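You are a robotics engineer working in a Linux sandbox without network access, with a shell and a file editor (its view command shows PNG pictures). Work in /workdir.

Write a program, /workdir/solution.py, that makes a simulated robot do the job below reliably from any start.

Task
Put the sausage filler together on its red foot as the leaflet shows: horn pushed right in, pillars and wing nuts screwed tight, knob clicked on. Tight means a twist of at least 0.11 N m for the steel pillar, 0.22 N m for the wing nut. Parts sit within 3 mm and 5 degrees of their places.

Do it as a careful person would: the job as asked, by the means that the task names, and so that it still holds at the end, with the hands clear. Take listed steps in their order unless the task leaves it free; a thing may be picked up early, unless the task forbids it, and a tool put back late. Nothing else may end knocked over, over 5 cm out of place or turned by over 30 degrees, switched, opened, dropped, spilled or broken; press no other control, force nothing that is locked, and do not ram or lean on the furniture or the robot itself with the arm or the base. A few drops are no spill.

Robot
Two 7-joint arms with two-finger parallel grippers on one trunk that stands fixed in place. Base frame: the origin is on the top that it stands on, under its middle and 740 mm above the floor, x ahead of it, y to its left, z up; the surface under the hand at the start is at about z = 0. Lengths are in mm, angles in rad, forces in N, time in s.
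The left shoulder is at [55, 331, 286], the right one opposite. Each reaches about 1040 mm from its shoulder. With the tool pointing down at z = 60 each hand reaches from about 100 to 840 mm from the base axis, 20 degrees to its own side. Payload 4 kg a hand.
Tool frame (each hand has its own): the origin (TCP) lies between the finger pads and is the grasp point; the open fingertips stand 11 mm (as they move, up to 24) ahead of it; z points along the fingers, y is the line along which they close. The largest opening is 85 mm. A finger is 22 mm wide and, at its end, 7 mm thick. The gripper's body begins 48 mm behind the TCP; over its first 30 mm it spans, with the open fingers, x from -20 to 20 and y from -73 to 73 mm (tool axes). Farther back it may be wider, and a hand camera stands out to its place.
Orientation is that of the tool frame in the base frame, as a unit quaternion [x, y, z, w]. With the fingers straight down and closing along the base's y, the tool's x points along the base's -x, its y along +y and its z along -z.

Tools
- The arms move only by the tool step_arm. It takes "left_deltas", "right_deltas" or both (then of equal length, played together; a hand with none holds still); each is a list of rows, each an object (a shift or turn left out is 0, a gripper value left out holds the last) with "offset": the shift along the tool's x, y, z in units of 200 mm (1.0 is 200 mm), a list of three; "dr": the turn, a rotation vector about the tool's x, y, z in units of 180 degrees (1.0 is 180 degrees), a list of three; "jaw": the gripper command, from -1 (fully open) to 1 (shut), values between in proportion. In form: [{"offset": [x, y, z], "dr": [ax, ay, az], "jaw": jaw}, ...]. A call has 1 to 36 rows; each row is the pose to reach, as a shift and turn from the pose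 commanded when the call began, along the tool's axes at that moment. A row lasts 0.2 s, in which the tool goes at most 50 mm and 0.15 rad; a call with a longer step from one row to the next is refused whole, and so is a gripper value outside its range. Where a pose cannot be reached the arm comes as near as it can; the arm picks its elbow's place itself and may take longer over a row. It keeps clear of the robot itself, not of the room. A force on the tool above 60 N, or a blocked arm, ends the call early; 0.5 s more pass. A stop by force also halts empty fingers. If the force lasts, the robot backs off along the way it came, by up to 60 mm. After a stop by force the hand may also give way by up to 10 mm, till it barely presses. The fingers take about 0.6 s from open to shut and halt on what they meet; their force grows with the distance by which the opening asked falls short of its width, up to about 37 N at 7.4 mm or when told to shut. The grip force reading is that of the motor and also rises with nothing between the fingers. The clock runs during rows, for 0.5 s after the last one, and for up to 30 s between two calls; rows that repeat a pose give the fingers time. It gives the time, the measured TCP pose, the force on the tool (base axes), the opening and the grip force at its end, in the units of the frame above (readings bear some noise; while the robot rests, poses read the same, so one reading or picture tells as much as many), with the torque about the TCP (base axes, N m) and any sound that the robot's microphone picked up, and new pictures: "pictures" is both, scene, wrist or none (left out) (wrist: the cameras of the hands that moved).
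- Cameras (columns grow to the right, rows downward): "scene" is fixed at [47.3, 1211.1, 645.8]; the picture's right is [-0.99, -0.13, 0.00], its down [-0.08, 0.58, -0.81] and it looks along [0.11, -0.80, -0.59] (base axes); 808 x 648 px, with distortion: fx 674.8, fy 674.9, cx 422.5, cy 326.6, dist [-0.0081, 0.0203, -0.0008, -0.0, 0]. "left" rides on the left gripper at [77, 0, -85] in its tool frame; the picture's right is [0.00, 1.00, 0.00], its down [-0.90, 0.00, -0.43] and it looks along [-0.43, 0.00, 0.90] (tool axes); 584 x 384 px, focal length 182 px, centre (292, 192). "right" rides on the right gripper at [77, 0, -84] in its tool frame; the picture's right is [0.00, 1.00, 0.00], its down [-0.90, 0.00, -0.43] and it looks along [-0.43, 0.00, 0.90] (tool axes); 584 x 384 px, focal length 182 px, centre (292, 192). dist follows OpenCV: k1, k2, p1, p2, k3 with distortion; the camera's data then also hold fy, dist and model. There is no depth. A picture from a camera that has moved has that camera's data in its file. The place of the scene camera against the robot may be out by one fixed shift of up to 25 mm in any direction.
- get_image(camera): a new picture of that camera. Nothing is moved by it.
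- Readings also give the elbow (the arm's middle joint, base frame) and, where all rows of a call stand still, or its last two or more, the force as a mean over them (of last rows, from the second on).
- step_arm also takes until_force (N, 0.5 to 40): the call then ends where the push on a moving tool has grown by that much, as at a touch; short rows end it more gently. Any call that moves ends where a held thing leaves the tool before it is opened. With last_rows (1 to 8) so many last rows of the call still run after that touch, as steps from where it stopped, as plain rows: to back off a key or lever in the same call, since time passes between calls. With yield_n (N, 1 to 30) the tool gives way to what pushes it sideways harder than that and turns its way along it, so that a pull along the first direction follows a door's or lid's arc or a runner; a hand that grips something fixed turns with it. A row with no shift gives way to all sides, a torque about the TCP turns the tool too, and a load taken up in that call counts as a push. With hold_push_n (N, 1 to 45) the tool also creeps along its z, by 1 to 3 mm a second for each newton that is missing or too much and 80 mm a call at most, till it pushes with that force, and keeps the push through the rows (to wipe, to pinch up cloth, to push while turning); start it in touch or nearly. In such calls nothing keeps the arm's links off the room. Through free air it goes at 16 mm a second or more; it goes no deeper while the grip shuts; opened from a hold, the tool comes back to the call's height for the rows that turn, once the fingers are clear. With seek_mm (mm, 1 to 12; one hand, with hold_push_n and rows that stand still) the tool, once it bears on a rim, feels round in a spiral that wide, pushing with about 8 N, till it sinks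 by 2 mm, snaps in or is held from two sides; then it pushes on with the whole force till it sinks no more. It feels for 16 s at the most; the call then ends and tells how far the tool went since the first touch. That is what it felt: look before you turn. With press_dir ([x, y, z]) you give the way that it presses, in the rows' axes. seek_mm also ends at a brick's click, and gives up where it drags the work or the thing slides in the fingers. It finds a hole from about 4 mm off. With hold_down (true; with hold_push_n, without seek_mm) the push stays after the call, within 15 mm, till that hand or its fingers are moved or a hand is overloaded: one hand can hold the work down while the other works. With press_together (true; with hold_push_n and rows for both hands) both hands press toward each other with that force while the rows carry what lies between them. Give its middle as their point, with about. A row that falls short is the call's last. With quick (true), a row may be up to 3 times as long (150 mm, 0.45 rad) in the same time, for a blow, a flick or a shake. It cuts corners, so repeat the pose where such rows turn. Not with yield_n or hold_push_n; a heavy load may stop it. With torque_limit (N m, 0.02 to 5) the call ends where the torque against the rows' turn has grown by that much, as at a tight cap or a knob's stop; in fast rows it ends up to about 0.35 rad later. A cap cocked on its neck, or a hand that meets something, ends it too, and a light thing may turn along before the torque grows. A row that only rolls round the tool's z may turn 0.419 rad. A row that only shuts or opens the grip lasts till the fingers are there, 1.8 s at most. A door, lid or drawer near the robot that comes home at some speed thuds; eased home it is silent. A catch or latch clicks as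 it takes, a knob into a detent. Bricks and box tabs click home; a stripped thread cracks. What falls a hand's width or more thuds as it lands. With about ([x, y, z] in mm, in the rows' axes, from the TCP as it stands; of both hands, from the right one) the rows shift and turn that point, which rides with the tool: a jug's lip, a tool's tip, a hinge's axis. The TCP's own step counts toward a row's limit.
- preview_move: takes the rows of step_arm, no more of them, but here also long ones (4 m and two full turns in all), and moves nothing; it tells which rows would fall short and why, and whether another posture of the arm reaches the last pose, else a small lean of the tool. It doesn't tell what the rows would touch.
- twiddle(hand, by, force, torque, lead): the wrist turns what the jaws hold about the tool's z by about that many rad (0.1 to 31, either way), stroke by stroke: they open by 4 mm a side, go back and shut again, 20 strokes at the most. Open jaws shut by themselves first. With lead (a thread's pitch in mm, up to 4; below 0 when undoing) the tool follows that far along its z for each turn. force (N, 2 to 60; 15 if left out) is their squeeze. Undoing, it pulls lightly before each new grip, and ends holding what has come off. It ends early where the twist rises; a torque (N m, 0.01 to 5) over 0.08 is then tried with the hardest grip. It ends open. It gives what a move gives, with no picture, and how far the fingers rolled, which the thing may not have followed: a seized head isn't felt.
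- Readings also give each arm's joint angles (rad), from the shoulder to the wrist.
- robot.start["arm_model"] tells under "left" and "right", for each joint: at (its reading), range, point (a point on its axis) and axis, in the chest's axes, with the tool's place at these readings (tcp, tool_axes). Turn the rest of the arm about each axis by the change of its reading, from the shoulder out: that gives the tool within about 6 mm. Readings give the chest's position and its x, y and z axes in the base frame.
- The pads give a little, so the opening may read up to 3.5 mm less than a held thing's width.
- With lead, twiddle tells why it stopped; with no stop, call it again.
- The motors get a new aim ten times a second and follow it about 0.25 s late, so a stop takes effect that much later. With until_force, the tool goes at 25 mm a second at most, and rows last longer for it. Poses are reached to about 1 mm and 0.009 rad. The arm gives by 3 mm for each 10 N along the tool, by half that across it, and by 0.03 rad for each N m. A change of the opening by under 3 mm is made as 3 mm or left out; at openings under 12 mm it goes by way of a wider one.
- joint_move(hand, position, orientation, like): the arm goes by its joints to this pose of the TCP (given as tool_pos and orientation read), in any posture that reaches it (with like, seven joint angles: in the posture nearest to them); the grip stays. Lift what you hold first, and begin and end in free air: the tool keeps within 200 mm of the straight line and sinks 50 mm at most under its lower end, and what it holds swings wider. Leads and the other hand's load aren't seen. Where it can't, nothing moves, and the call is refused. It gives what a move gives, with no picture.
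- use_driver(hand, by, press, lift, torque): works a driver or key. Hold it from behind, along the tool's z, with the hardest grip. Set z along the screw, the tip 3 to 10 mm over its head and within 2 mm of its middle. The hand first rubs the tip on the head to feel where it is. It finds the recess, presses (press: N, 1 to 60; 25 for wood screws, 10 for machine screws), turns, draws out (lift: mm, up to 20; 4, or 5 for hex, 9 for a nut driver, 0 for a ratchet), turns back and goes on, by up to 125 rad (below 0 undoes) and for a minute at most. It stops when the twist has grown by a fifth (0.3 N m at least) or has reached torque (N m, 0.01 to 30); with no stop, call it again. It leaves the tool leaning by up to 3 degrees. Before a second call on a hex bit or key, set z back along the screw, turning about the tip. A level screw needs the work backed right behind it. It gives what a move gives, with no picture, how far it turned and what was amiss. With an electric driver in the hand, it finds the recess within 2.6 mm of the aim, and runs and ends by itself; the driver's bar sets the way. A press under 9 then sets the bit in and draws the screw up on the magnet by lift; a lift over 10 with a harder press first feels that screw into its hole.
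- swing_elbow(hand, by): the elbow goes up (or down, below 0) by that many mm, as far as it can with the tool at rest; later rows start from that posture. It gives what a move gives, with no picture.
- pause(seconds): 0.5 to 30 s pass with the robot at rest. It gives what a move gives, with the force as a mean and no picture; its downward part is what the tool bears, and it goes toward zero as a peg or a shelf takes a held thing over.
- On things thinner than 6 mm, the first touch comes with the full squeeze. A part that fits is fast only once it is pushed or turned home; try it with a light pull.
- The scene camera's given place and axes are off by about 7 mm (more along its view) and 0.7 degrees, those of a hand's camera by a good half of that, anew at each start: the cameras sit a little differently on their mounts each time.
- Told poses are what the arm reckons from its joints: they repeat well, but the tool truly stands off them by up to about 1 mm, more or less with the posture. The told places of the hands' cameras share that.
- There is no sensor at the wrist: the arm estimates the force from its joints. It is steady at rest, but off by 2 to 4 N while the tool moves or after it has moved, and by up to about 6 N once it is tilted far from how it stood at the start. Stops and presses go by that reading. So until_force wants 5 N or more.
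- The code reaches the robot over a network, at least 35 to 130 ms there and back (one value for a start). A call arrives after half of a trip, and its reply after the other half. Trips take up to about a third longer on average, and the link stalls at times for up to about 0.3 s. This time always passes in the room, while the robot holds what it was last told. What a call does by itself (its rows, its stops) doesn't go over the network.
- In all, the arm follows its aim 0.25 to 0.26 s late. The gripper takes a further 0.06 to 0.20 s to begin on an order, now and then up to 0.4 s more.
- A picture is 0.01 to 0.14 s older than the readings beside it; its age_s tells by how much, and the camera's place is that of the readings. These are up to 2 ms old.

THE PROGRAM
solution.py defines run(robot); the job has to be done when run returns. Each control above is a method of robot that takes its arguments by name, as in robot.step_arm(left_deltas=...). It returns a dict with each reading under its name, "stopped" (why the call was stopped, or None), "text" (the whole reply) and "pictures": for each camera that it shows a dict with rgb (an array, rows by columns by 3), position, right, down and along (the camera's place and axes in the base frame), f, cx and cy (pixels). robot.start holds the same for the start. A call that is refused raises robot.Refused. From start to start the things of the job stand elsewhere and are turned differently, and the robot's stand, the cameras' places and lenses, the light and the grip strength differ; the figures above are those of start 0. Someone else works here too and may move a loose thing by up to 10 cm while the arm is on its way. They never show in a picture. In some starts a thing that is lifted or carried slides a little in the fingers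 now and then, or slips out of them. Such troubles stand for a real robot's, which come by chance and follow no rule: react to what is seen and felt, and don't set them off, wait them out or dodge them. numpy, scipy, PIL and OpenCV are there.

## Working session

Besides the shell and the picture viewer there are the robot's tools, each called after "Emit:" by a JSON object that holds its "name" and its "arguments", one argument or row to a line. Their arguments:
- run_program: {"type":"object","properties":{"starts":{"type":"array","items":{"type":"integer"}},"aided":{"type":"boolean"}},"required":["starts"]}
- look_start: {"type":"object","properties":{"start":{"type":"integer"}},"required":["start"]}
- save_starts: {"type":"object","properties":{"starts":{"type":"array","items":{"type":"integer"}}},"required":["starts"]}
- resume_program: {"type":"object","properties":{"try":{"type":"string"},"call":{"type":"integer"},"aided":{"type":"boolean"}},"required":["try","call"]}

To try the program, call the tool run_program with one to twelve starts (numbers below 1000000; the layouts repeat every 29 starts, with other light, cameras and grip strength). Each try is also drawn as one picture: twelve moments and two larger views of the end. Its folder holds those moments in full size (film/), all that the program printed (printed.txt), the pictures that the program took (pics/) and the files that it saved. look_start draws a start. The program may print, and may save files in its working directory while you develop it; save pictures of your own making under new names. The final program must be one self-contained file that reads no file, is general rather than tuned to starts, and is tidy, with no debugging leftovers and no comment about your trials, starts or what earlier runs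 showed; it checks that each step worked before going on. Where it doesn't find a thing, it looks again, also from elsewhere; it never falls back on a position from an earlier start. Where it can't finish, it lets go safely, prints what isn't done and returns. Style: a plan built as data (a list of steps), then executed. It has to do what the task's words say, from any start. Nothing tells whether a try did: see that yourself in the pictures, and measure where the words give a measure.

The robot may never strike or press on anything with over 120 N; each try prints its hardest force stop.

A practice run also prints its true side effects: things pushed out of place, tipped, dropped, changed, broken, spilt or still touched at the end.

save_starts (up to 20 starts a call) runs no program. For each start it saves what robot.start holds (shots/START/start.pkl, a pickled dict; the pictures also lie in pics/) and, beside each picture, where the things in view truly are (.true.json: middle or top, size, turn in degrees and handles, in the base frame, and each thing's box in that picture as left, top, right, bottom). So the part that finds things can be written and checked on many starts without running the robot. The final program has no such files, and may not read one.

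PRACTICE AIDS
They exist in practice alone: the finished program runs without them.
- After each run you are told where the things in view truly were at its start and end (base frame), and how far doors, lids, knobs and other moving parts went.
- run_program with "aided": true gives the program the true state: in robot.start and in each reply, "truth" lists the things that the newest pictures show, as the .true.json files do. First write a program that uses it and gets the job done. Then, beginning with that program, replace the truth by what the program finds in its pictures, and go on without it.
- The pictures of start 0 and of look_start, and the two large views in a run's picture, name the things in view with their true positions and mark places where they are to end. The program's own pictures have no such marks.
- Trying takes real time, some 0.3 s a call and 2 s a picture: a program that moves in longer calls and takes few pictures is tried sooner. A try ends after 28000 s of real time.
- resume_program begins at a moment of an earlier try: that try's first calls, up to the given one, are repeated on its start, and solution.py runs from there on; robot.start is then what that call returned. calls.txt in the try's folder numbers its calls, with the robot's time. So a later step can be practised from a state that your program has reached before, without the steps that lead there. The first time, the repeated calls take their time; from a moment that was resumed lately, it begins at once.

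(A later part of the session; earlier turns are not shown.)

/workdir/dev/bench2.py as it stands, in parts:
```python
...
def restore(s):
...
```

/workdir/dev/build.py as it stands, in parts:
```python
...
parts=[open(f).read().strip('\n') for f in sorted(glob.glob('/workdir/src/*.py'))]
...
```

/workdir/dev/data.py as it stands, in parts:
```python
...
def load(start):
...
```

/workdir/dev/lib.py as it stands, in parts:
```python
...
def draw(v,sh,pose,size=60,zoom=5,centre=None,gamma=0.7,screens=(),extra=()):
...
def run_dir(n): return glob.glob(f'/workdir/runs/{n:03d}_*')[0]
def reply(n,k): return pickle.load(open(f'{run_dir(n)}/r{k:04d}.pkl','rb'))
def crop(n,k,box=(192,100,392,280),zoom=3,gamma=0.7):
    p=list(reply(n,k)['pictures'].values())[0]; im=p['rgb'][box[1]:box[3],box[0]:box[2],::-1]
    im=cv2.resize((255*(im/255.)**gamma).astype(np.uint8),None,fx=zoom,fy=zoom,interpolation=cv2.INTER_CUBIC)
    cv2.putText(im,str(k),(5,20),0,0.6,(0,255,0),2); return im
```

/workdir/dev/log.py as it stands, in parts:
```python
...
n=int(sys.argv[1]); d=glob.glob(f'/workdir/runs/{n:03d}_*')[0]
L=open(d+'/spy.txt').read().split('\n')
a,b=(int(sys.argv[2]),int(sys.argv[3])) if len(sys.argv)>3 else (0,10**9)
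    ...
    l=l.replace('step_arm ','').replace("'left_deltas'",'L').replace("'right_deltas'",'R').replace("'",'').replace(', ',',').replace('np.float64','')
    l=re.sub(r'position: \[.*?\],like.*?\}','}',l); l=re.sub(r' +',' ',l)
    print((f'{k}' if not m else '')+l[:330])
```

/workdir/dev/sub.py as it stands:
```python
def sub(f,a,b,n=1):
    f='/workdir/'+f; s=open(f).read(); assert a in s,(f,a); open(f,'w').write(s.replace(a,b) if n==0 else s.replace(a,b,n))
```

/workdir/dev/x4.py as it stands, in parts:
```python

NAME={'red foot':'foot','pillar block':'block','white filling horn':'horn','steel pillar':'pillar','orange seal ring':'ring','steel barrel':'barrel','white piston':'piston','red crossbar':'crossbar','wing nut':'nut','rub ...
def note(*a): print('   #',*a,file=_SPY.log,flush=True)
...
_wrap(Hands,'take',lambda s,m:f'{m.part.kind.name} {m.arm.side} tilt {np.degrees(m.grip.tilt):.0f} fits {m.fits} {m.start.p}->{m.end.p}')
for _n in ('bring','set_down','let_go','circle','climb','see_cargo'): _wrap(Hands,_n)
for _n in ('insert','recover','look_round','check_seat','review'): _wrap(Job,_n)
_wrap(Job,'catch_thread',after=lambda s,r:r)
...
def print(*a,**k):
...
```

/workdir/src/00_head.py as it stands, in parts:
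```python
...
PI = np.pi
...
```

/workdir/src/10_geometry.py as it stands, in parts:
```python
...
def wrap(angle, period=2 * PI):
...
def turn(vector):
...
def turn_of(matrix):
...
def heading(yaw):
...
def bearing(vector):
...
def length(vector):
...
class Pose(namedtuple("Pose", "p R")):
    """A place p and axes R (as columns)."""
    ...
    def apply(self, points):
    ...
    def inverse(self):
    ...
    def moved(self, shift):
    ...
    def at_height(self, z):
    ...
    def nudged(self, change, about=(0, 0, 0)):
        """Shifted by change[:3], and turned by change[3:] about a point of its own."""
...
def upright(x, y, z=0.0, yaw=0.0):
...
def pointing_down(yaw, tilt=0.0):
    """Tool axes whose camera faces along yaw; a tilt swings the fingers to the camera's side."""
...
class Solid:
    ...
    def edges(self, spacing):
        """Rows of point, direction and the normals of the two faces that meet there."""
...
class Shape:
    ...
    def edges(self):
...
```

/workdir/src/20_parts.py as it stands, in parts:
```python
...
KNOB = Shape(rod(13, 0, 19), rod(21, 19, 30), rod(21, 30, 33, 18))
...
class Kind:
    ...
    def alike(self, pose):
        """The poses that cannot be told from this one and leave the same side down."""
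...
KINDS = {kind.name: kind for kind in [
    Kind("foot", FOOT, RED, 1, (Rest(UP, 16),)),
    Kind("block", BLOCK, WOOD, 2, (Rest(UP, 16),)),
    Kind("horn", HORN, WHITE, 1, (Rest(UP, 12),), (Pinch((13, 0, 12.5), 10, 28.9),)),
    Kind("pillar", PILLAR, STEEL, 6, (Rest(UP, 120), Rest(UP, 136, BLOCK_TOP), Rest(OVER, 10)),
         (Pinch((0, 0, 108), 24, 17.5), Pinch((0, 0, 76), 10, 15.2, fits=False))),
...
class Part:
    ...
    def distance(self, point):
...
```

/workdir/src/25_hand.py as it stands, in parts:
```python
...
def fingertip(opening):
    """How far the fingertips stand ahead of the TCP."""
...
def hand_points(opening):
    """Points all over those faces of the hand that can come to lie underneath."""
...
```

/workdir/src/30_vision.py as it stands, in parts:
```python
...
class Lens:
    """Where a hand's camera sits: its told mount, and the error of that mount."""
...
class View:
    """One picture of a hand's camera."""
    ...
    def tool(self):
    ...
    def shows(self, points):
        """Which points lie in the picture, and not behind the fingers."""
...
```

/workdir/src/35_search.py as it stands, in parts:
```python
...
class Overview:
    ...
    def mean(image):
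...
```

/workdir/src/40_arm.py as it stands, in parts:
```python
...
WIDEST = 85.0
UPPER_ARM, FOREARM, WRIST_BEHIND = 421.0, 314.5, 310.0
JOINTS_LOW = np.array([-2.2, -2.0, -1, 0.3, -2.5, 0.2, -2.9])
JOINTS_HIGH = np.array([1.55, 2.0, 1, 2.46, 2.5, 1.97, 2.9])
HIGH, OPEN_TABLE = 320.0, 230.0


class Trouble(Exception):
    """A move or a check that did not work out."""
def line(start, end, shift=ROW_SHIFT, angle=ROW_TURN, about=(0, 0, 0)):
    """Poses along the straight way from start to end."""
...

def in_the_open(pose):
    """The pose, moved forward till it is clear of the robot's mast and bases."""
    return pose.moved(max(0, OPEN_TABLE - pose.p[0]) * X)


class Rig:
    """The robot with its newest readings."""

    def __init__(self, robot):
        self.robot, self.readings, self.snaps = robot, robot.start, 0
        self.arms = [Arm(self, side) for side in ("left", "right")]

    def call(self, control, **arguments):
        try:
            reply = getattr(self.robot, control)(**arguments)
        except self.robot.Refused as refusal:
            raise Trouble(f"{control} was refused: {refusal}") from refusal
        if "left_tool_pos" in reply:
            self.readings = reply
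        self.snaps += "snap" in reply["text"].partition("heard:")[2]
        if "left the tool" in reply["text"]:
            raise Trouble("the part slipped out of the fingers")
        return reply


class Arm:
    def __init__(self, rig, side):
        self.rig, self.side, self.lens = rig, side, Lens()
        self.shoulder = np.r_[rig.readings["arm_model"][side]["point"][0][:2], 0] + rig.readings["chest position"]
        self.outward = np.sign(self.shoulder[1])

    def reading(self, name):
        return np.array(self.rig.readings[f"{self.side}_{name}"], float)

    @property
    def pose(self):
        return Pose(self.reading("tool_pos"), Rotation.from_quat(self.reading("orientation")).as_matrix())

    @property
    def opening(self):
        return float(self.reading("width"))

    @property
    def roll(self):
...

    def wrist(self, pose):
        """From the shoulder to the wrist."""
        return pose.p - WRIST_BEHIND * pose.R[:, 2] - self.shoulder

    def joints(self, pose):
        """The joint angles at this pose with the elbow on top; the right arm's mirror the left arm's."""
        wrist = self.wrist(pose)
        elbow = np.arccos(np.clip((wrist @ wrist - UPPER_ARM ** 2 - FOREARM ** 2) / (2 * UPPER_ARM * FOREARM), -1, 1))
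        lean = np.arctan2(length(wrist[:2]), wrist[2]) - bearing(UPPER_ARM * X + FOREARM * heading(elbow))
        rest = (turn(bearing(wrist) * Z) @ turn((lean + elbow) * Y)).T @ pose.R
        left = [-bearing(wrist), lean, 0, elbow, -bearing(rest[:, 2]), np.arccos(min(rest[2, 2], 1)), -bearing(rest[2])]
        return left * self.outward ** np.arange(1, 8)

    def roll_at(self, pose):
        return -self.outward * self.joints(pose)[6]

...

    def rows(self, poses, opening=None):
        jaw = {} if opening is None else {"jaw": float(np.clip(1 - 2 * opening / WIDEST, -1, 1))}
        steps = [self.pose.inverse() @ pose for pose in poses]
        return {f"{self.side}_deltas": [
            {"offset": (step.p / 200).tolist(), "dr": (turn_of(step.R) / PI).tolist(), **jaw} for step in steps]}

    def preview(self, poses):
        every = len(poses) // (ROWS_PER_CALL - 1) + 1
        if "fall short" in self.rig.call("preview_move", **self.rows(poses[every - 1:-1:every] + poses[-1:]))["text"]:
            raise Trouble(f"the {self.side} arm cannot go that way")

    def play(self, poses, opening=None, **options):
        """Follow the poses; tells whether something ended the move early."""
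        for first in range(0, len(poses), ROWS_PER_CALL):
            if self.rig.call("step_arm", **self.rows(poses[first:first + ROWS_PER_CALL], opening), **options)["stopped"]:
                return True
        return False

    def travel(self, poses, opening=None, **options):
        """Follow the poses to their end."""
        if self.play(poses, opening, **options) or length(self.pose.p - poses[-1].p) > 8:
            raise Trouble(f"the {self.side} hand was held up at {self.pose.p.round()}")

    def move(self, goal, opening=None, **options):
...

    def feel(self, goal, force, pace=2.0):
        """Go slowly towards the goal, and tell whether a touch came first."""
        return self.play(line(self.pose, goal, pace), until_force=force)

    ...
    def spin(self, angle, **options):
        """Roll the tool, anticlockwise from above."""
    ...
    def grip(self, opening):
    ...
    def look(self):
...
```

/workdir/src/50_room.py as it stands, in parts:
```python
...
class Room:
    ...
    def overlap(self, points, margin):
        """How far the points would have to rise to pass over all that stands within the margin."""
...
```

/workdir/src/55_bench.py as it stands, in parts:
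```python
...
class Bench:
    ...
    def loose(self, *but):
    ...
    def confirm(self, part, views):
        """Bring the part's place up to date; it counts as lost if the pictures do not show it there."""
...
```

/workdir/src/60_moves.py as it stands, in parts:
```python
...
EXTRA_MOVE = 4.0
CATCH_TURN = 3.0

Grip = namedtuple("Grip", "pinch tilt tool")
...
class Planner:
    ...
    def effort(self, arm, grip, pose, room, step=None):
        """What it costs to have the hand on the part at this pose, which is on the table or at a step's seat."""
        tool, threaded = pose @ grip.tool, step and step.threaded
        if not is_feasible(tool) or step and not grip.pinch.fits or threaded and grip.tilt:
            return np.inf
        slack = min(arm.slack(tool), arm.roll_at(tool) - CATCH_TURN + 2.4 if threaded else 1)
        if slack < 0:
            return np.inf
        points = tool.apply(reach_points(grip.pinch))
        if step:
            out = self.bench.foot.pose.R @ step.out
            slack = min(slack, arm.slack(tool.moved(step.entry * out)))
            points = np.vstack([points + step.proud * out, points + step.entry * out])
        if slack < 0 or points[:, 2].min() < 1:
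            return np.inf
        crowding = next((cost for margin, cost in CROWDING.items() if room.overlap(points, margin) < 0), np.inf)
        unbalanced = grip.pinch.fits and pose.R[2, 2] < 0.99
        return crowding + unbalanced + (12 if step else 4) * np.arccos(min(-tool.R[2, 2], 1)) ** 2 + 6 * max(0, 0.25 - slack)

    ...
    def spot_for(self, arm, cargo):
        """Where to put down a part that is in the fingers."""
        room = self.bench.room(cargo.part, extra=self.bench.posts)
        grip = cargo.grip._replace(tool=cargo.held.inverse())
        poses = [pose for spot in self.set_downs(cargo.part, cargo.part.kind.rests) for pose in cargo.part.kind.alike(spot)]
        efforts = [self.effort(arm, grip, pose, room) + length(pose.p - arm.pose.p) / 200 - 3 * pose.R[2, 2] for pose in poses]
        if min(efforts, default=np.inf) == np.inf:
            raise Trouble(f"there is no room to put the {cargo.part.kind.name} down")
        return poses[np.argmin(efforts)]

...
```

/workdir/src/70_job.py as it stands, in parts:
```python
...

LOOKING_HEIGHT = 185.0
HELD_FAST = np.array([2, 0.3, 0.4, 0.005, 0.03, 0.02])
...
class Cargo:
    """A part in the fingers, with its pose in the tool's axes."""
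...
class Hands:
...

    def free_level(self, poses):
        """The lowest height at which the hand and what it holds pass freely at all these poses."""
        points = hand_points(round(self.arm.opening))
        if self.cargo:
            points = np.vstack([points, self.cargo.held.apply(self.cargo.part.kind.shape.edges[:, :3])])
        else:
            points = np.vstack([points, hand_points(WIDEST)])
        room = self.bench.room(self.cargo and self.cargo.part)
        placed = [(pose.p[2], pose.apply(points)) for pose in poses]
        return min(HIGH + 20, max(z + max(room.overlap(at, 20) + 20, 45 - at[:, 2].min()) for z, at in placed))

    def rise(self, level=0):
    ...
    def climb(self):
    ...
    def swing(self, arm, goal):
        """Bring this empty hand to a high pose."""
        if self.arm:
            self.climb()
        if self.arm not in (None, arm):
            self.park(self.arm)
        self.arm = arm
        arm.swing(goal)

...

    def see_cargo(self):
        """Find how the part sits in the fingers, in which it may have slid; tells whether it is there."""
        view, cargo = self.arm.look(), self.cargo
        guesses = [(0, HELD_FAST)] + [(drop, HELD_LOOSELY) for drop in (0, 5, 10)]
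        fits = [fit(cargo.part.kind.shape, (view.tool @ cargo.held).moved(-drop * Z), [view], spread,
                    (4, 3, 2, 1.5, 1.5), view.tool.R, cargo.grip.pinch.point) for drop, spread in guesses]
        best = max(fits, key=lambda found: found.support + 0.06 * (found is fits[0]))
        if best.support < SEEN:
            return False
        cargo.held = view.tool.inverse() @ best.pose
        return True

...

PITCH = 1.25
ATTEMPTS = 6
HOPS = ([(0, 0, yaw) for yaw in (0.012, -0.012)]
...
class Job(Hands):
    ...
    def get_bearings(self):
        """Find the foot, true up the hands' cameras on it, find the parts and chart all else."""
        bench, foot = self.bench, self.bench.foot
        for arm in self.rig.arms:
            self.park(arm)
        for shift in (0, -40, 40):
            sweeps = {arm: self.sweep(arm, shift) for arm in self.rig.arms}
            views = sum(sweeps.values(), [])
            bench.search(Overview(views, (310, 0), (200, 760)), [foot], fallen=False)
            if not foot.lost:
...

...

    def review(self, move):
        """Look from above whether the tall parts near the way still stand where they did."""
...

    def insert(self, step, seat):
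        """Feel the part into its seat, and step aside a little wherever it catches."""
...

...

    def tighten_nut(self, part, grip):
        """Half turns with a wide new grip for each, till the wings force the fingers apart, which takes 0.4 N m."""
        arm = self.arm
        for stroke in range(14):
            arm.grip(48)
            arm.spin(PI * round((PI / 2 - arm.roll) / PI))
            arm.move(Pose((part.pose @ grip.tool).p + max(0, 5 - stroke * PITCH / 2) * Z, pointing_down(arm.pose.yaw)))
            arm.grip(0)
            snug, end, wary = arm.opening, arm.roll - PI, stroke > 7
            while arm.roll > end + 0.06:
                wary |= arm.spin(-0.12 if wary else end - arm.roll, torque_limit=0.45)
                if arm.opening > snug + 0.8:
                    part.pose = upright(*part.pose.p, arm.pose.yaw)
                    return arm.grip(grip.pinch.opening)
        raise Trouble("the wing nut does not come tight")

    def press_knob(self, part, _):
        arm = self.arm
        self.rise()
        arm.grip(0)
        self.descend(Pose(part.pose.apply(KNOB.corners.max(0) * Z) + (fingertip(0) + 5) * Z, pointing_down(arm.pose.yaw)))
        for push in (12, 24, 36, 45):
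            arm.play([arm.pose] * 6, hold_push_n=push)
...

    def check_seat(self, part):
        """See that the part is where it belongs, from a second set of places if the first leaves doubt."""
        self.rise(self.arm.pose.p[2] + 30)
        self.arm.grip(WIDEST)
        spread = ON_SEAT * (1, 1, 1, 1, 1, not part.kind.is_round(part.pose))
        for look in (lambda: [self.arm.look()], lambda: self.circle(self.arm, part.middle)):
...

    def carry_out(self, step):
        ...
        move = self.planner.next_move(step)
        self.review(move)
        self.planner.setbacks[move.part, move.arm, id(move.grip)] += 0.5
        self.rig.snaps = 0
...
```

```bash
cd /workdir/dev; python3 - <<'E'
from sub import sub
s=open('/workdir/src/40_arm.py').read()
a=s.index('    def roll_at'); b=s.index('    def rows(')
s=s[:a]+'''    def pose_at(self, joints):
        """The tool's pose at these joint angles, with the elbow on top."""
        swing, lean, _, elbow, twist, bend, roll = joints * self.outward ** np.arange(1, 8)
        upper, lower = [turn(-swing * Z) @ turn(angle * Y) for angle in (lean, lean + elbow)]
        R = lower @ turn(-twist * Z) @ turn(bend * Y) @ turn((roll + PI) * Z)
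        return Pose(self.shoulder + (UPPER_ARM * upper + FOREARM * lower + WRIST_BEHIND * R)[:, 2], R)

    def way(self, start, end):
        """The poses through which the tool passes when the joints go evenly from start to end."""
        first, last = self.joints(start), self.joints(end)
        first[6] = self.reading("joint angles")[6]
        return [self.pose_at(joints) for joints in np.linspace(first, last, 30)]

    def slack(self, pose, screwing=False):
        """How far the joints stay from their limits between this pose and high above it."""
        joints = [self.joints(pose), self.joints(pose.at_height(HIGH))]
        joints.append(joints[0] + screwing * self.outward * HALF_TURN)
        return min((joints - JOINTS_LOW).min(), (JOINTS_HIGH - joints).min())

    def perch(self, point, roll=0.0):
        """A high and easy pose from which the hand looks down on the point."""
        way = np.maximum(point, (OPEN_TABLE, -np.inf, 0)) - self.shoulder
        azimuth = self.outward * np.clip(self.outward * bearing(way), -1.1, 1.4)
        place = self.shoulder + np.clip(length(way[:2]), 270, 570) * heading(azimuth)
        return Pose(place, pointing_down(azimuth + PI + roll)).at_height(HIGH)

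'''+s[b:]
a=s.index('    def preview('); b=s.index('    def play(')
s=s[:a]+s[b:]
a=s.index('    def travel('); b=s.index('    def feel(')
s=s[:a]+'''    def move(self, goal, opening=None):
        """Go straight to the goal."""
        if self.play(line(self.pose, goal), opening) or length(self.pose.p - goal.p) > 8:
            raise Trouble(f"the {self.side} hand was held up at {self.pose.p.round()}")

'''+s[b:]
a=s.index('def in_the_open'); b=s.index('class Rig')
s=s[:a]+s[b:]
a=s.index('    @property\n    def roll'); b=s.index('    def wrist(')
s=s[:a]+s[b:]
s=s.replace('''HIGH, OPEN_TABLE = 320.0, 230.0
''','''HALF_TURN = np.array([-0.8, 0, 0, 0, 0, 0, 2.8])  # how the left arm's joints share a clockwise half turn of the tool
HIGH, OPEN_TABLE = 320.0, 230.0
''')
s=s.replace('''    def wrist(self, pose):
        """From the shoulder to the wrist."""
        return pose.p - WRIST_BEHIND * pose.R[:, 2] - self.shoulder

''','').replace("wrist = self.wrist(pose)","wrist = pose.p - WRIST_BEHIND * pose.R[:, 2] - self.shoulder")
open('/workdir/src/40_arm.py','w').write(s)
sub('src/60_moves.py','slack = min(arm.slack(tool), arm.roll_at(tool) - CATCH_TURN + 2.4 if threaded else 1)','slack = arm.slack(tool, bool(threaded))')
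sub('src/60_moves.py','CATCH_TURN = 3.0\n','')
sub('src/60_moves.py','''for pose in cargo.part.kind.alike(spot)]
''','''for pose in cargo.part.kind.alike(spot)]
        poses += cargo.part.kind.alike(cargo.part.pose)
''')
s=open('/workdir/src/70_job.py').read()
a=s.index('    def free_level'); b=s.index('    def see_cargo(')
s=s[:a]+'''    def free_level(self, poses, floor):
        """The lowest height at which the hand and what it holds clear the floor and all things at these poses."""
        points = hand_points(WIDEST)
        if self.cargo:
            points = np.vstack([points, self.cargo.held.apply(self.cargo.part.kind.shape.edges[:, :3])])
        room = self.bench.room(self.cargo and self.cargo.part)
        lack = max(max(room.overlap(placed, 20) + 25, floor - placed[:, 2].min())
                   for placed in (pose.apply(points) for pose in poses))
        return min(HIGH + 20, poses[0].p[2] + lack)

    def fly_over(self, goal):
        """Go to the pose, or as low over it as is free, above all loose parts."""
        arm = self.arm
        level = self.free_level(arm.way(arm.pose.at_height(HIGH - 70), goal.at_height(HIGH - 70)), OVER_PARTS)
        if arm.pose.p[2] < level - 2:
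            arm.move(arm.pose.at_height(level))
        if not self.cargo and arm.opening < WIDEST - 2:
            arm.grip(WIDEST)
        arm.swing(goal.at_height(max(level, goal.p[2])))

    def descend(self, goal):
        """Go straight down to the pose, on guard for a touch."""
        if self.arm.feel(goal.moved(4 * Z), 9, pace=5):
            raise Trouble(f"something is in the way at {self.arm.pose.p.round()}")
        self.arm.move(goal)

    def park(self):
        arm = self.arm
        self.fly_over(arm.perch(arm.shoulder + 430 * heading(0.95 * arm.outward)).moved(40 * Z))

    def use(self, arm):
        if self.arm not in (None, arm):
            self.park()
        self.arm = arm

    def sweep(self, arm, shift):
        """Pictures from a zigzag along this arm's half of the table."""
        self.use(arm)
        views = []
        for k, y in enumerate(np.arange(-30, 900, 60)):
            go = arm.move if k % 5 else self.fly_over
            go(Pose(np.array([310 + shift + 25 * (-1) ** k, arm.outward * y, HIGH + 10]),
                    pointing_down(arm.outward * PI / 2, -max(0, y - 600) / 600)))
            views.append(arm.look())
        return views

    def circle(self, arm, point):
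        """Pictures from four sides, with the hand as low over the point as is safe."""
        self.use(arm)
        poses = [arm.perch(point, roll) for roll in (-2.3, -0.8, 0.8, 2.3)]
        level, views = self.free_level(poses, OVER_PARTS), []
        for pose in poses:
            self.fly_over(pose.at_height(level))
            views.append(arm.look())
        return views

    def glance(self, *parts):
        """See that these parts, and the tall ones near the hand, still stand where they did."""
        view = self.arm.look()
        for part in self.bench.loose():
            corners, before = part.pose.apply(part.kind.shape.corners), part.middle
            tall = corners[:, 2].max() > 40 and part.distance(view.tool.p) < 180 and view.shows(corners).mean() > 0.9
            if tall or part in parts:
                self.bench.confirm(part, [view])
                if part.lost or part.distance(before) > 8:
                    raise Trouble(f"the {part.kind.name} is not where it was")

    def take(self, move):
        arm, part, pinch = move.arm, move.part, move.grip.pinch
        self.use(arm)
        self.fly_over(move.start @ move.grip.tool)
        part.pose = move.start
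        self.glance(part)
        arm.move((part.pose @ move.grip.tool).at_height(arm.pose.p[2]), pinch.opening)
        self.descend((part.pose @ move.grip.tool).moved(45 * Z))
        self.glance(part)
        self.descend(part.pose @ move.grip.tool)
        arm.grip(pinch.squeeze)
        if abs(arm.opening - pinch.width) > 3:
            raise Trouble(f"the grip on the {part.kind.name} reads {arm.opening} mm")
        meant, actual = move.grip.tool.inverse(), arm.pose.inverse() @ part.pose
        slide = (actual.apply(pinch.point) - meant.apply(pinch.point)) * (1, 0, 1)
        held = meant.nudged(np.r_[slide, turn_of(actual.R @ meant.R.T) * Y], np.array(pinch.point))
        self.cargo = Cargo(part, move.grip, held)

'''+s[b:]
s=s.replace('LOOKING_HEIGHT = 185.0','OVER_PARTS = 178.0')
s=s.replace('''        for arm in self.rig.arms:
            self.park(arm)
''','''        for self.arm in reversed(self.rig.arms):
            self.park()
''')
a=s.index('    def review('); b=s.index('    def insert(')
s=s[:a]+s[b:]
s=s.replace("        self.review(move)\n","")
s=s.replace('PITCH = 1.25\n','PITCH, CATCH_TURN = 1.25, 3.0\n')
a=s.index('    def tighten_nut('); b=s.index('    def press_knob(')
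s=s[:a]+'''    def tighten_nut(self, part, grip):
        """Half turns with a wide new grip for each, till the wings force the fingers apart, which takes 0.4 N m."""
        arm = self.arm
        for stroke in range(14):
            arm.grip(48)
            arm.spin(PI)
            arm.move(Pose((part.pose @ grip.tool).p + max(0, 5 - stroke * PITCH / 2) * Z, pointing_down(arm.pose.yaw)))
            arm.grip(0)
            snug, halfway, wary = arm.opening, arm.pose.yaw - PI / 2, stroke > 7
            for _ in range(30):
                left = PI / 2 + wrap(arm.pose.yaw - halfway)
                if left < 0.06:
                    break
                wary |= arm.spin(-0.12 if wary else -left, torque_limit=0.45)
                if arm.opening > snug + 0.8:
                    part.pose = upright(*part.pose.p, arm.pose.yaw)
                    return arm.grip(grip.pinch.opening)
        raise Trouble("the wing nut does not come tight")

'''+s[b:]
s=s.replace('''        self.rise()
        arm.grip(0)
        self.descend(Pose(part.pose.apply(KNOB.corners.max(0) * Z) + (fingertip(0) + 5) * Z, pointing_down(arm.pose.yaw)))
''','''        over = Pose(part.pose.apply(KNOB.corners.max(0) * Z) + (fingertip(0) + 5) * Z, pointing_down(arm.pose.yaw))
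        arm.move(arm.pose.at_height(over.p[2] + 20))
        arm.move(over.moved(20 * Z), 0)
        self.descend(over)
''')
s=s.replace('''        self.rise(self.arm.pose.p[2] + 30)
        self.arm.grip(WIDEST)
''','''        self.arm.move(self.arm.pose.at_height(max(self.arm.pose.p[2] + 30, self.free_level([self.arm.pose], 0))))
        self.arm.grip(WIDEST)
''')
s=s.replace('''                self.climb()
''','''                self.park()
''')
open('/workdir/src/70_job.py','w').write(s)
sub('dev/x4.py',"'circle','climb',","'circle',"); sub('dev/x4.py',",'review'","")
E
grep -n "climb\|self.rise\|\.roll\b\|travel\|self.swing" ../src/*.py; cat > t3.py <<'E'
from bench3 import *
job,TA,top=restore(47)
for a in job.rig.arms:
    p=Pose(np.array([300,100*a.outward,200.]),pointing_down(1.0,0.3)); q=a.joints(p); r=a.pose_at(q); print(q,r.p-p.p,np.abs(r.R-p.R).max())
    print(a.joints(a.perch(np.array([300,0,0]),1.0)))
E
python3 t3.py; cd ..; python3 dev/build.py dev/spy.py dev/x4.py
```

```text
../src/10_geometry.py:80:        pairs = [(lower, np.roll(lower, 1, 0)), (upper, np.roll(upper, 1, 0)), (lower, upper)]
[0.49 0.21 0.   2.06 0.37 0.94 1.89] [-0.  0.  0.] 2.220446049250313e-16
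[ 0.94  0.24  0.    1.54 -0.    1.36 -1.  ]
[ 0.81  0.4  -0.    1.77 -0.06  1.27 -2.98] [0. 0. 0.] 5.551115123125783e-16
[ 0.94  0.24 -0.    1.54  0.    1.36  1.  ]
```

Emit:
{"name": "run_program", "arguments": {
  "starts": [47],
  "aided": true
}}

```text
start 47: the program ran to its end; ended at 1682 s after 945 calls; force stops 0; side effects: none; picture: runs/037_start47/film.png
truly, at the start (base frame, mm): orange seal ring middle [142.0, -193.0, 4.0], turned 25.0 degrees; steel barrel middle [141.0, -91.0, 45.0], turned -75.0 degrees; white piston middle [205.0, -300.0, 66.0], turned 8.0 degrees; red crossbar middle [150.0, 134.0, 7.0], turned -15.0 degrees; rubber buffer middle [285.0, -308.0, 7.0], turned -113.0 degrees; white filling horn middle [335.0, 198.0, 13.0], turned -100.0 degrees; steel pillar middle [333.0, 124.0, 88.0], turned -93.0 degrees; steel pillar middle [393.0, 120.0, 88.0], turned -93.0 degrees; wing nut middle [321.0, 261.0, 11.0], turned -146.0 degrees; wing nut middle [453.0, 200.0, 11.0], turned 79.0 degrees; wooden push knob middle [373.0, -191.0, 17.0], turned -12.0 degrees; green resistor block middle [364.0, -396.0, 11.0], turned -87.0 degrees; sausage filler leaflet middle [581.0, -58.0, 133.0], turned -88.0 degrees; blue link middle [302.0, -397.0, 8.0], turned -87.0 degrees; blue link middle [357.0, -480.0, 8.0], turned -94.0 degrees; blue link middle [240.0, -395.0, 8.0], turned -94.0 degrees
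truly, at the end (base frame, mm): orange seal ring middle [310.0, -31.0, 59.0], turned 58.0 degrees; steel barrel middle [310.0, -30.0, 108.0], turned -149.0 degrees; white piston middle [309.0, -31.0, 141.0], turned -106.0 degrees; red crossbar middle [150.0, 134.0, 7.0], turned -15.0 degrees; rubber buffer middle [285.0, -308.0, 7.0], turned -113.0 degrees; white filling horn middle [220.0, -30.0, 32.0], turned -90.0 degrees; steel pillar middle [310.0, 32.0, 102.0], turned 0.0 degrees; steel pillar middle [310.0, -92.0, 102.0], turned 46.0 degrees; wing nut middle [321.0, 261.0, 11.0], turned -146.0 degrees; wing nut middle [453.0, 200.0, 11.0], turned 79.0 degrees; wooden push knob middle [373.0, -191.0, 17.0], turned -12.0 degrees; biltong box leaflet middle [201.0, 815.0, 133.0], turned 90.0 degrees; white back panel middle [332.0, 425.0, 112.0], turned 90.0 degrees; clear front panel middle [372.0, 425.0, 112.0], turned 90.0 degrees; biltong box frame middle [492.0, 695.0, 112.0], turned 90.0 degrees; notched end panel middle [412.0, 425.0, 112.0], turned 90.0 degrees
horn: done
pillar: done
pillar: done
ring: done
barrel: done
piston: the piston does not go in
piston: the piston does not go in
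piston: the piston does not go in
piston: the piston does not go in
piston: the piston does not go in
piston: the piston does not go in
Stopped, as the piston could not be fitted. Not done: piston, crossbar, nut, nut, buffer, knob.
```

```bash
cd /workdir; python3 dev/log.py 37 88 330 notes | cut -c1-200 | grep -v "feel False\|search" | head -150
```

```text
88 # fit horn n=1 sup=0.71 moved [-0.76 0.9 0. ] err [-1.11 0.57 -0.36] yaw -10.0/-100.0 tilt 0.0/90 z0 [0.0,25.0]
88 # fit pillar n=1 sup=0.69 moved [0.12 0.08 0. ] err [ 0.14 -0.28 0.2 ] yaw -1.6/-93.0 tilt 0.0/0 z0 [16.0,161.0]
88 # fit pillar n=1 sup=0.62 moved [0.51 0.1 0. ] err [0.18 0.17 0.2 ] yaw -2.1/-93.0 tilt 0.0/0 z0 [16.0,161.0]
92 # fit horn n=1 sup=0.70 moved [0.51 0.38 0. ] err [-0.6 0.95 -0.36] yaw -9.9/-100.0 tilt 0.0/90 z0 [0.0,25.0]
95 # > set_down 
95 # > bring 
100 # > see_cargo 
101 # fit horn n=1 sup=0.69 moved [-0.46 -0.24 0.11] err [-0.33 -0.24 -0.33] yaw -179.7/90.0 tilt 0.3/90 z0 [14.0,39.0]
101 # fit horn n=1 sup=0.69 moved [-0.76 -0.24 -0.05] err [-0.63 -0.25 -0.49] yaw -179.7/90.0 tilt 0.2/90 z0 [14.0,39.0]
101 # fit horn n=1 sup=0.59 moved [ 0.17 -0.2 4.82] err [ 0.3 -0.2 -0.62] yaw -179.7/90.0 tilt 1.1/90 z0 [14.0,39.0]
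101 # fit horn n=1 sup=0.35 moved [ 3.7 -0.09 4.43] err [ 3.83 -0.09 -6. ] yaw -179.8/90.0 tilt 0.5/90 z0 [14.0,39.0]
103 # > let_go 
104 # > take horn left tilt 0 fits True [ 270. -210.31 0.14]->[221.36 -30.03 21.5 ]
109 # fit horn n=1 sup=0.69 moved [ 1.23 -1.13 0. ] err [ 0.23 -0.44 -0.36] yaw 179.8/90.0 tilt 0.0/90 z0 [0.0,25.0]
109 # fit piston n=1 sup=0.67 moved [-0.72 -0.84 0. ] err [-0.32 -0.76 0. ] yaw -0.0/8.0 tilt 0.0/0 z0 [0.0,132.0]
113 # fit horn n=1 sup=0.58 moved [-0.13 0.12 0. ] err [ 0.1 -0.32 -0.36] yaw 179.7/90.0 tilt 0.0/90 z0 [0.0,25.0]
116 # > insert 
116 # > bring 
120 # > see_cargo 
121 # fit horn n=1 sup=0.63 moved [ 0.21 0.09 -0.12] err [-0.17 -0.33 -0.79] yaw -0.6/-90.0 tilt 1.1/90 z0 [36.0,62.0]
121 # fit horn n=1 sup=0.65 moved [ 0.81 0.07 -1.2 ] err [ 0.43 -0.35 -1.87] yaw -0.6/-90.0 tilt 0.3/90 z0 [36.0,62.0]
121 # fit horn n=1 sup=0.65 moved [0.88 0.06 3.69] err [ 0.5 -0.35 -1.97] yaw -0.5/-90.0 tilt 0.3/90 z0 [36.0,62.0]
121 # fit horn n=1 sup=0.41 moved [-0.49 0. 6.9 ] err [-0.88 -0.41 -3.77] yaw -0.7/-90.0 tilt 5.2/90 z0 [36.0,62.0]
125 # feel True short [-3.63 0.03 -0.58] [220.67 -30.09 20.95]
125 # > let_go 
126 # > check_seat 
129 # fit horn n=1 sup=0.63 moved [-0.73 -0.08 -2.82] err [ 0.63 -0.11 -0.82] yaw -0.0/-90.0 tilt 3.5/93 z0 [17.0,47.0]
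129 ## horn: done
129 # =========== STEP 1 pillar at spy call 129
129 # > take pillar left tilt 0 fits True [393.18 120.17 16. ]->[310.16 -92.31 30. ]
132 # fit pillar n=1 sup=0.36 moved [ 0.82 -0.62 0. ] err [ 0.96 -0.9 0.2 ] yaw -27.2/-93.0 tilt 0.0/0 z0 [16.0,161.0]
132 # fit pillar n=1 sup=0.46 moved [-0.37 -0.51 0. ] err [-0.19 -0.34 0.2 ] yaw -4.0/-93.0 tilt 0.0/0 z0 [16.0,161.0]
136 # fit pillar n=1 sup=0.35 moved [-0.11 -0.54 0. ] err [ 0.85 -1.44 0.2 ] yaw -32.2/-93.0 tilt 0.0/0 z0 [16.0,161.0]
136 # fit pillar n=1 sup=0.44 moved [0.77 0.07 0. ] err [ 0.58 -0.27 0.2 ] yaw -4.0/-93.0 tilt 0.0/0 z0 [16.0,161.0]
139 # > insert 
139 # > bring 
143 # > see_cargo 
144 # fit pillar n=1 sup=0.56 moved [ 1.17 -1.12 0.03] err [-0.2 -0.99 -0.13] yaw 134.7/45.0 tilt 1.1/0 z0 [57.0,201.0]
144 # fit pillar n=1 sup=0.57 moved [ 1.9 -1.88 1.43] err [ 0.53 -1.75 1.27] yaw 134.7/45.0 tilt 0.7/0 z0 [57.0,201.0]
144 # fit pillar n=1 sup=0.55 moved [ 2.6 -2.6 3.6] err [ 1.23 -2.47 -1.56] yaw 134.6/45.0 tilt 1.0/0 z0 [57.0,201.0]
144 # fit pillar n=1 sup=0.48 moved [ 1.66 -1.72 0.79] err [ 0.29 -1.59 -9.38] yaw 134.8/45.0 tilt 1.8/0 z0 [57.0,201.0]
148 # feel True short [ 0.12 -0.21 7.4 ] [310.12 -92.71 34.4 ]
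148 # > catch_thread 
150 # < catch_thread True
150 # > let_go 
154 # > check_seat 
157 # fit pillar n=1 sup=0.52 moved [-1.29 0.02 0.74] err [-1.13 -0.3 0.94] yaw -43.8/46.0 tilt 1.1/0 z0 [30.0,175.0]
157 ## pillar: done
157 # =========== STEP 2 pillar at spy call 157
157 # > take pillar left tilt 0 fits True [333.85 122.56 16. ]->[310.55 31.69 30. ]
160 # fit pillar n=1 sup=0.50 moved [-1.38 1.34 0. ] err [ 0.47 -0.09 0.2 ] yaw 57.2/-93.0 tilt 0.0/0 z0 [16.0,161.0]
164 # fit pillar n=1 sup=0.46 moved [0.13 0.45 0. ] err [0.6 0.36 0.2 ] yaw 57.3/-93.0 tilt 0.0/0 z0 [16.0,161.0]
167 # > insert 
167 # > bring 
171 # > see_cargo 
172 # fit pillar n=1 sup=0.54 moved [ 1.21 -0.74 0.02] err [ 1.05 -0.65 0.06] yaw 149.2/0.0 tilt 1.5/0 z0 [57.0,201.0]
172 # fit pillar n=1 sup=0.55 moved [ 0.65 -0.37 -0.93] err [ 0.49 -0.28 -0.89] yaw 149.2/0.0 tilt 1.8/0 z0 [57.0,201.0]
172 # fit pillar n=1 sup=0.51 moved [ 2.49 -1.58 2.26] err [ 2.34 -1.49 -2.7 ] yaw 149.5/0.0 tilt 0.1/0 z0 [57.0,201.0]
172 # fit pillar n=1 sup=0.47 moved [ 0.91 -0.53 1.2 ] err [ 0.76 -0.44 -8.77] yaw 149.3/0.0 tilt 0.1/0 z0 [57.0,201.0]
176 # feel True short [-0.03 -0.18 11.32] [310.2 31.82 38.32]
180 # feel True short [-0.13 -0.38 11.42] [310.1 30.74 38.42]
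184 # feel True short [-0.53 -0.07 6.92] [310.57 31. 33.92]
184 # > catch_thread 
186 # < catch_thread True
186 # > let_go 
190 # > check_seat 
193 # fit pillar n=1 sup=0.52 moved [-1.4 -0.01 -1.06] err [-0.85 -0.32 -0.86] yaw -30.6/0.0 tilt 1.9/0 z0 [30.0,175.0]
193 ## pillar: done
193 # =========== STEP 3 ring at spy call 193
193 # > take ring left tilt 7 fits True [ 142.52 -192.68 0. ]->[310.36 -30.31 55. ]
196 # fit ring n=1 sup=0.69 moved [ 0.22 -0.62 0. ] err [ 0.73 -0.29 0. ] yaw -135.0/25.0 tilt 0.0/0 z0 [0.0,8.0]
196 # fit barrel n=1 sup=0.77 moved [ 0.53 -1.41 0. ] err [ 0.46 -1.64 0. ] yaw -0.0/-75.0 tilt 0.0/0 z0 [0.0,90.0]
196 # fit piston n=1 sup=0.58 moved [ 0.4 -0.41 0. ] err [ 0.08 -1.17 0. ] yaw -0.0/8.0 tilt 0.0/0 z0 [0.0,132.0]
200 # fit ring n=1 sup=0.69 moved [-0.57 -0.17 0. ] err [ 0.17 -0.46 0. ] yaw -135.0/25.0 tilt 0.0/0 z0 [0.0,8.0]
203 # > insert 
203 # > bring 
207 # > see_cargo 
208 # fit ring n=1 sup=0.51 moved [ 0.63 -0.4 -0.59] err [-0.18 -0.9 -0.72] yaw -104.9/56.0 tilt 0.6/1 z0 [96.0,105.0]
208 # fit ring n=1 sup=0.54 moved [-0.08 -1.53 -2.02] err [-0.88 -2.03 -2.15] yaw -104.9/56.0 tilt 2.0/1 z0 [96.0,105.0]
208 # fit ring n=1 sup=0.47 moved [-0.96 -3.42 -3.85] err [-1.77 -3.92 -8.98] yaw -105.4/56.0 tilt 5.8/1 z0 [96.0,105.0]
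208 # fit ring n=1 sup=0.37 moved [-0.47 -2.02 -0.3 ] err [ -1.28 -2.51 -10.43] yaw -105.0/56.0 tilt 2.6/1 z0 [96.0,105.0]
212 # feel True short [ 0.02 -0.05 20.23] [310.45 -30.29 72.17]
212 # > let_go 
213 # > check_seat 
216 # fit ring n=1 sup=0.56 moved [-0.17 -1.61 -2.11] err [ -0.81 -1.92 -13.11] yaw -105.3/58.0 tilt 0.6/12 z0 [58.0,83.0]
216 ## ring: done
216 # =========== STEP 4 barrel at spy call 216
216 # > take barrel left tilt 7 fits True [141.46 -92.64 0. ]->[310.36 -30.31 63. ]
219 # fit barrel n=1 sup=0.74 moved [-0.64 0.78 0. ] err [-0.18 -0.86 0. ] yaw -0.0/-75.0 tilt 0.0/0 z0 [0.0,90.0]
223 # fit barrel n=1 sup=0.71 moved [0.05 0.09 0. ] err [-0.13 -0.77 0. ] yaw -0.0/-75.0 tilt 0.0/0 z0 [0.0,90.0]
226 # > insert 
226 # > bring 
230 # > see_cargo 
231 # fit barrel n=1 sup=0.55 moved [ 0.02 -0.11 -0.09] err [-0.42 -0.1 0.1 ] yaw -75.0/-151.0 tilt 0.4/0 z0 [95.0,185.0]
231 # fit barrel n=1 sup=0.55 moved [ 0.03 -0.12 -0.09] err [-0.42 -0.12 0.1 ] yaw -75.0/-151.0 tilt 0.4/0 z0 [95.0,185.0]
231 # fit barrel n=1 sup=0.45 moved [ 0.21 -0.65 2.37] err [-0.23 -0.65 -2.44] yaw -75.3/-151.0 tilt 2.3/0 z0 [95.0,185.0]
231 # fit barrel n=1 sup=0.40 moved [ 0.11 -0.45 0.86] err [-0.34 -0.44 -8.95] yaw -75.1/-151.0 tilt 0.4/0 z0 [95.0,185.0]
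235 # > let_go 
236 # > check_seat 
239 # fit barrel n=1 sup=0.66 moved [ 0.13 -1.1 0.75] err [ 0.49 -1.41 0.75] yaw -75.5/-151.0 tilt 0.8/0 z0 [63.0,153.0]
239 ## barrel: done
239 # =========== STEP 5 piston at spy call 239
239 # > take piston left tilt 7 fits True [ 205.08 -301.17 0. ]->[310.36 -30.31 75. ]
242 # fit piston n=1 sup=0.60 moved [0.11 0.62 0. ] err [ 0.19 -0.55 0. ] yaw 60.0/8.0 tilt 0.0/0 z0 [0.0,132.0]
246 # fit piston n=1 sup=0.59 moved [-0.73 -0.35 0. ] err [-0.53 -0.9 0. ] yaw 60.0/8.0 tilt 0.0/0 z0 [0.0,132.0]
249 # > insert 
249 # > bring 
253 # > see_cargo 
254 # fit piston n=1 sup=0.46 moved [0.18 0.52 0.21] err [-0.07 1.05 -0.28] yaw -75.1/-127.0 tilt 0.2/0 z0 [173.0,306.0]
254 # fit piston n=1 sup=0.58 moved [ 1.23 -3.31 4.73] err [ 0.97 -2.79 4.24] yaw -75.2/-127.0 tilt 2.1/0 z0 [173.0,306.0]
254 # fit piston n=1 sup=0.54 moved [ 1.48 -4.28 9.25] err [ 1.22 -3.76 3.76] yaw -75.2/-127.0 tilt 3.1/0 z0 [173.0,306.0]
254 # fit piston n=1 sup=0.48 moved [ 2.58 -8.27 13.68] err [ 2.33 -7.75 3.19] yaw -75.5/-127.0 tilt 6.9/0 z0 [173.0,306.0]
259 # feel True short [-0.03 -0.42 8.48] [310.29 -30.31 80.46]
263 # feel True short [ 0.53 -0.3 8.48] [310.93 -30.18 80.46]
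267 # feel True short [-0.19 -0.24 8.38] [309.63 -30.7 80.38]
271 # feel True short [ 0.17 -0.12 8.48] [310.53 -28.81 80.46]
275 # feel True short [ 0.43 -0.32 8.48] [311.33 -30.99 80.52]
279 # feel True short [0.03 0.28 8.38] [311.42 -30.21 80.36]
283 # feel True short [ 0.37 -0.52 8.28] [310.72 -31.61 80.26]
287 # feel True short [-0.09 0.18 8.38] [309.12 -30.81 80.38]
291 # feel True short [-0.39 -0.12 8.28] [309.28 -29.69 80.28]
295 # feel True short [0.26 0.18 8.88] [310.37 -27.19 80.86]
299 # feel True short [ 0.05 -0.66 8.88] [312.21 -28.88 80.88]
303 # feel True short [-0.22 -0.25 8.78] [312.73 -30.19 80.8 ]
307 # feel True short [ 0.19 -0.07 8.38] [312.68 -31.23 80.38]
311 # feel True short [-0.33 -0.67 8.18] [311.68 -33.63 80.21]
315 # feel True short [-0.22 -0.52 7.78] [310.15 -32.8 79.76]
319 # feel True short [ 0.39 -0.08 7.68] [309.11 -32.59 79.69]
323 # feel True short [0.95 0.51 8.88] [308.54 -30.34 80.87]
327 # feel True short [ 0.05 -0.17 9.18] [307.98 -29.49 81.17]
```

View /workdir/runs/037_start47/film.png

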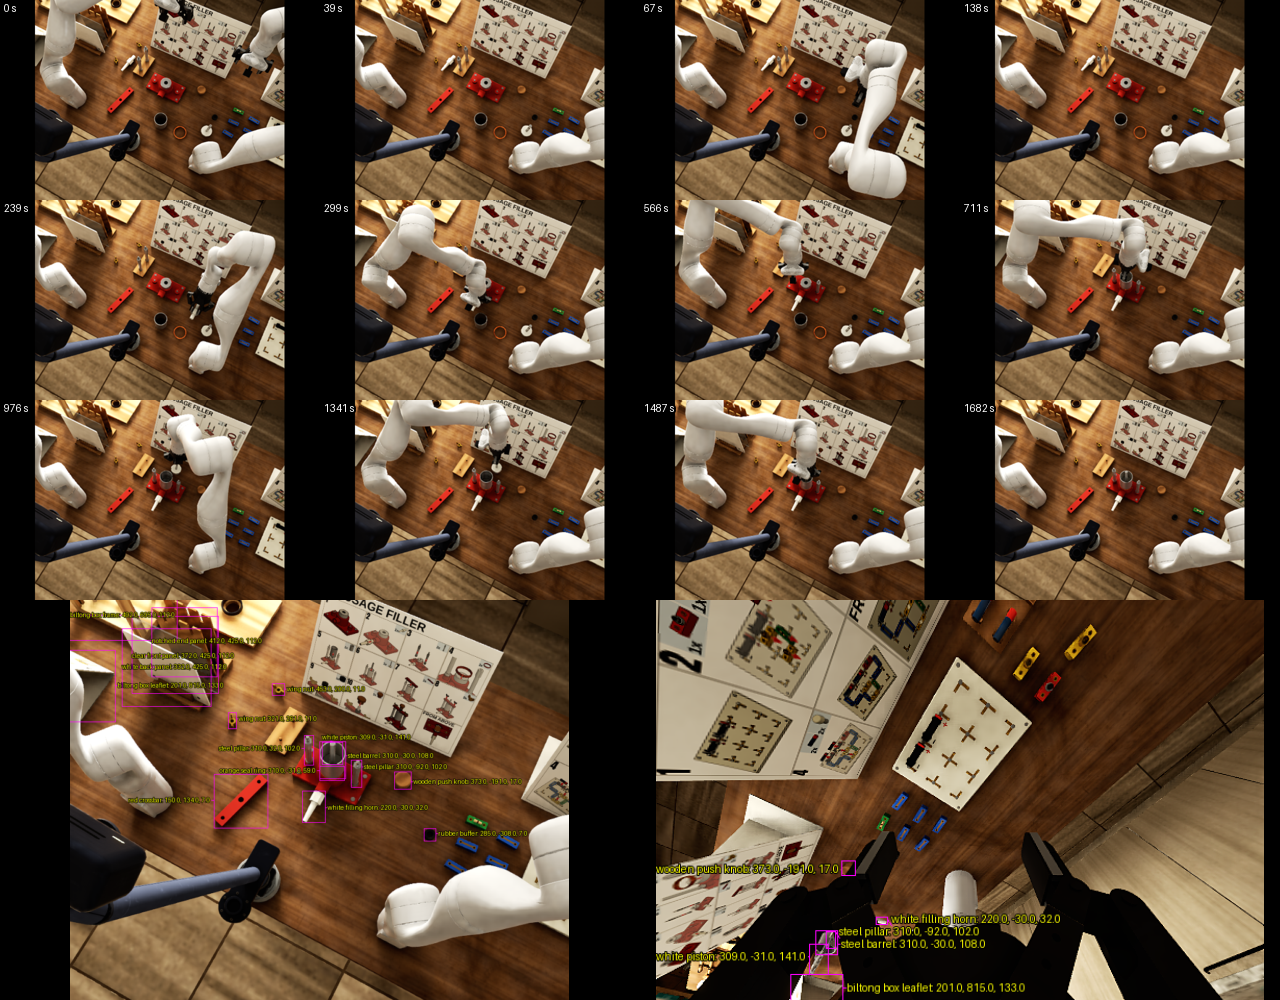

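```bash
cd /workdir/dev; cat > rv.py <<'E'
from lib import *
NAME={'pillar block':'block','white filling horn':'horn','steel pillar':'pillar','orange seal ring':'ring','steel barrel':'barrel','white piston':'piston','red crossbar':'crossbar','wing nut':'nut','rubber buffer':'buffer','wooden push knob':'knob'}
import re
def view_at(n,k):
    d=run_dir(n); r=reply(n,k); side,p=list(r['pictures'].items())[0]
    st=pickle.load(open(sorted(glob.glob(d+'/state*.pkl'))[-1],'rb')); e,s=st['lens'][side=='right']
    lens=Lens(); lens.error=e
    for t,c in s: lens.note(Pose(*t),Pose(*c))
    w=85
    for l in open(d+'/spy.txt'):
        m=re.match(r'(\d+) .* w=([\d.]+)',l)
        if m and int(m.group(1))<k: w=float(m.group(2))
    cam=Pose(np.array(p['position'],float),Rotation.from_matrix(np.c_[p['right'],p['down'],p['along']]).as_matrix())
    return View(p,lens,cam.moved(-lens.offset)@lens.mount.inverse(),w),r.get('truth')
def true_pose(T,name,near=None):
    ts=[t for t in T if NAME.get(t['name'])==name]; t=ts[0] if near is None else min(ts,key=lambda t:length(np.subtract(t['centre'][:2],near)))
    yaw=np.radians(t['yaw']+90*(name in('horn','pillar'))); sh=KINDS[name].shape; p=upright(0,0,0,yaw)
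    return p.moved(t['centre']-p.apply(sh.middle))
E
cat > t3.py <<'E'
from rv import *
ims=[]
for k,name,near in ((254,'piston',None),(172,'pillar',(310,32)),(216,'ring',None),(208,'ring',None)):
    v,T=view_at(37,k); p=true_pose(T,name,near); sh=KINDS[name].shape
    ims.append(draw(v,sh,p,size=70,zoom=5))
cv2.imwrite('out/a.png',np.vstack([np.hstack(ims[:2]),np.hstack(ims[2:])]))
E
python3 t3.py
```

```text
(no output)
```

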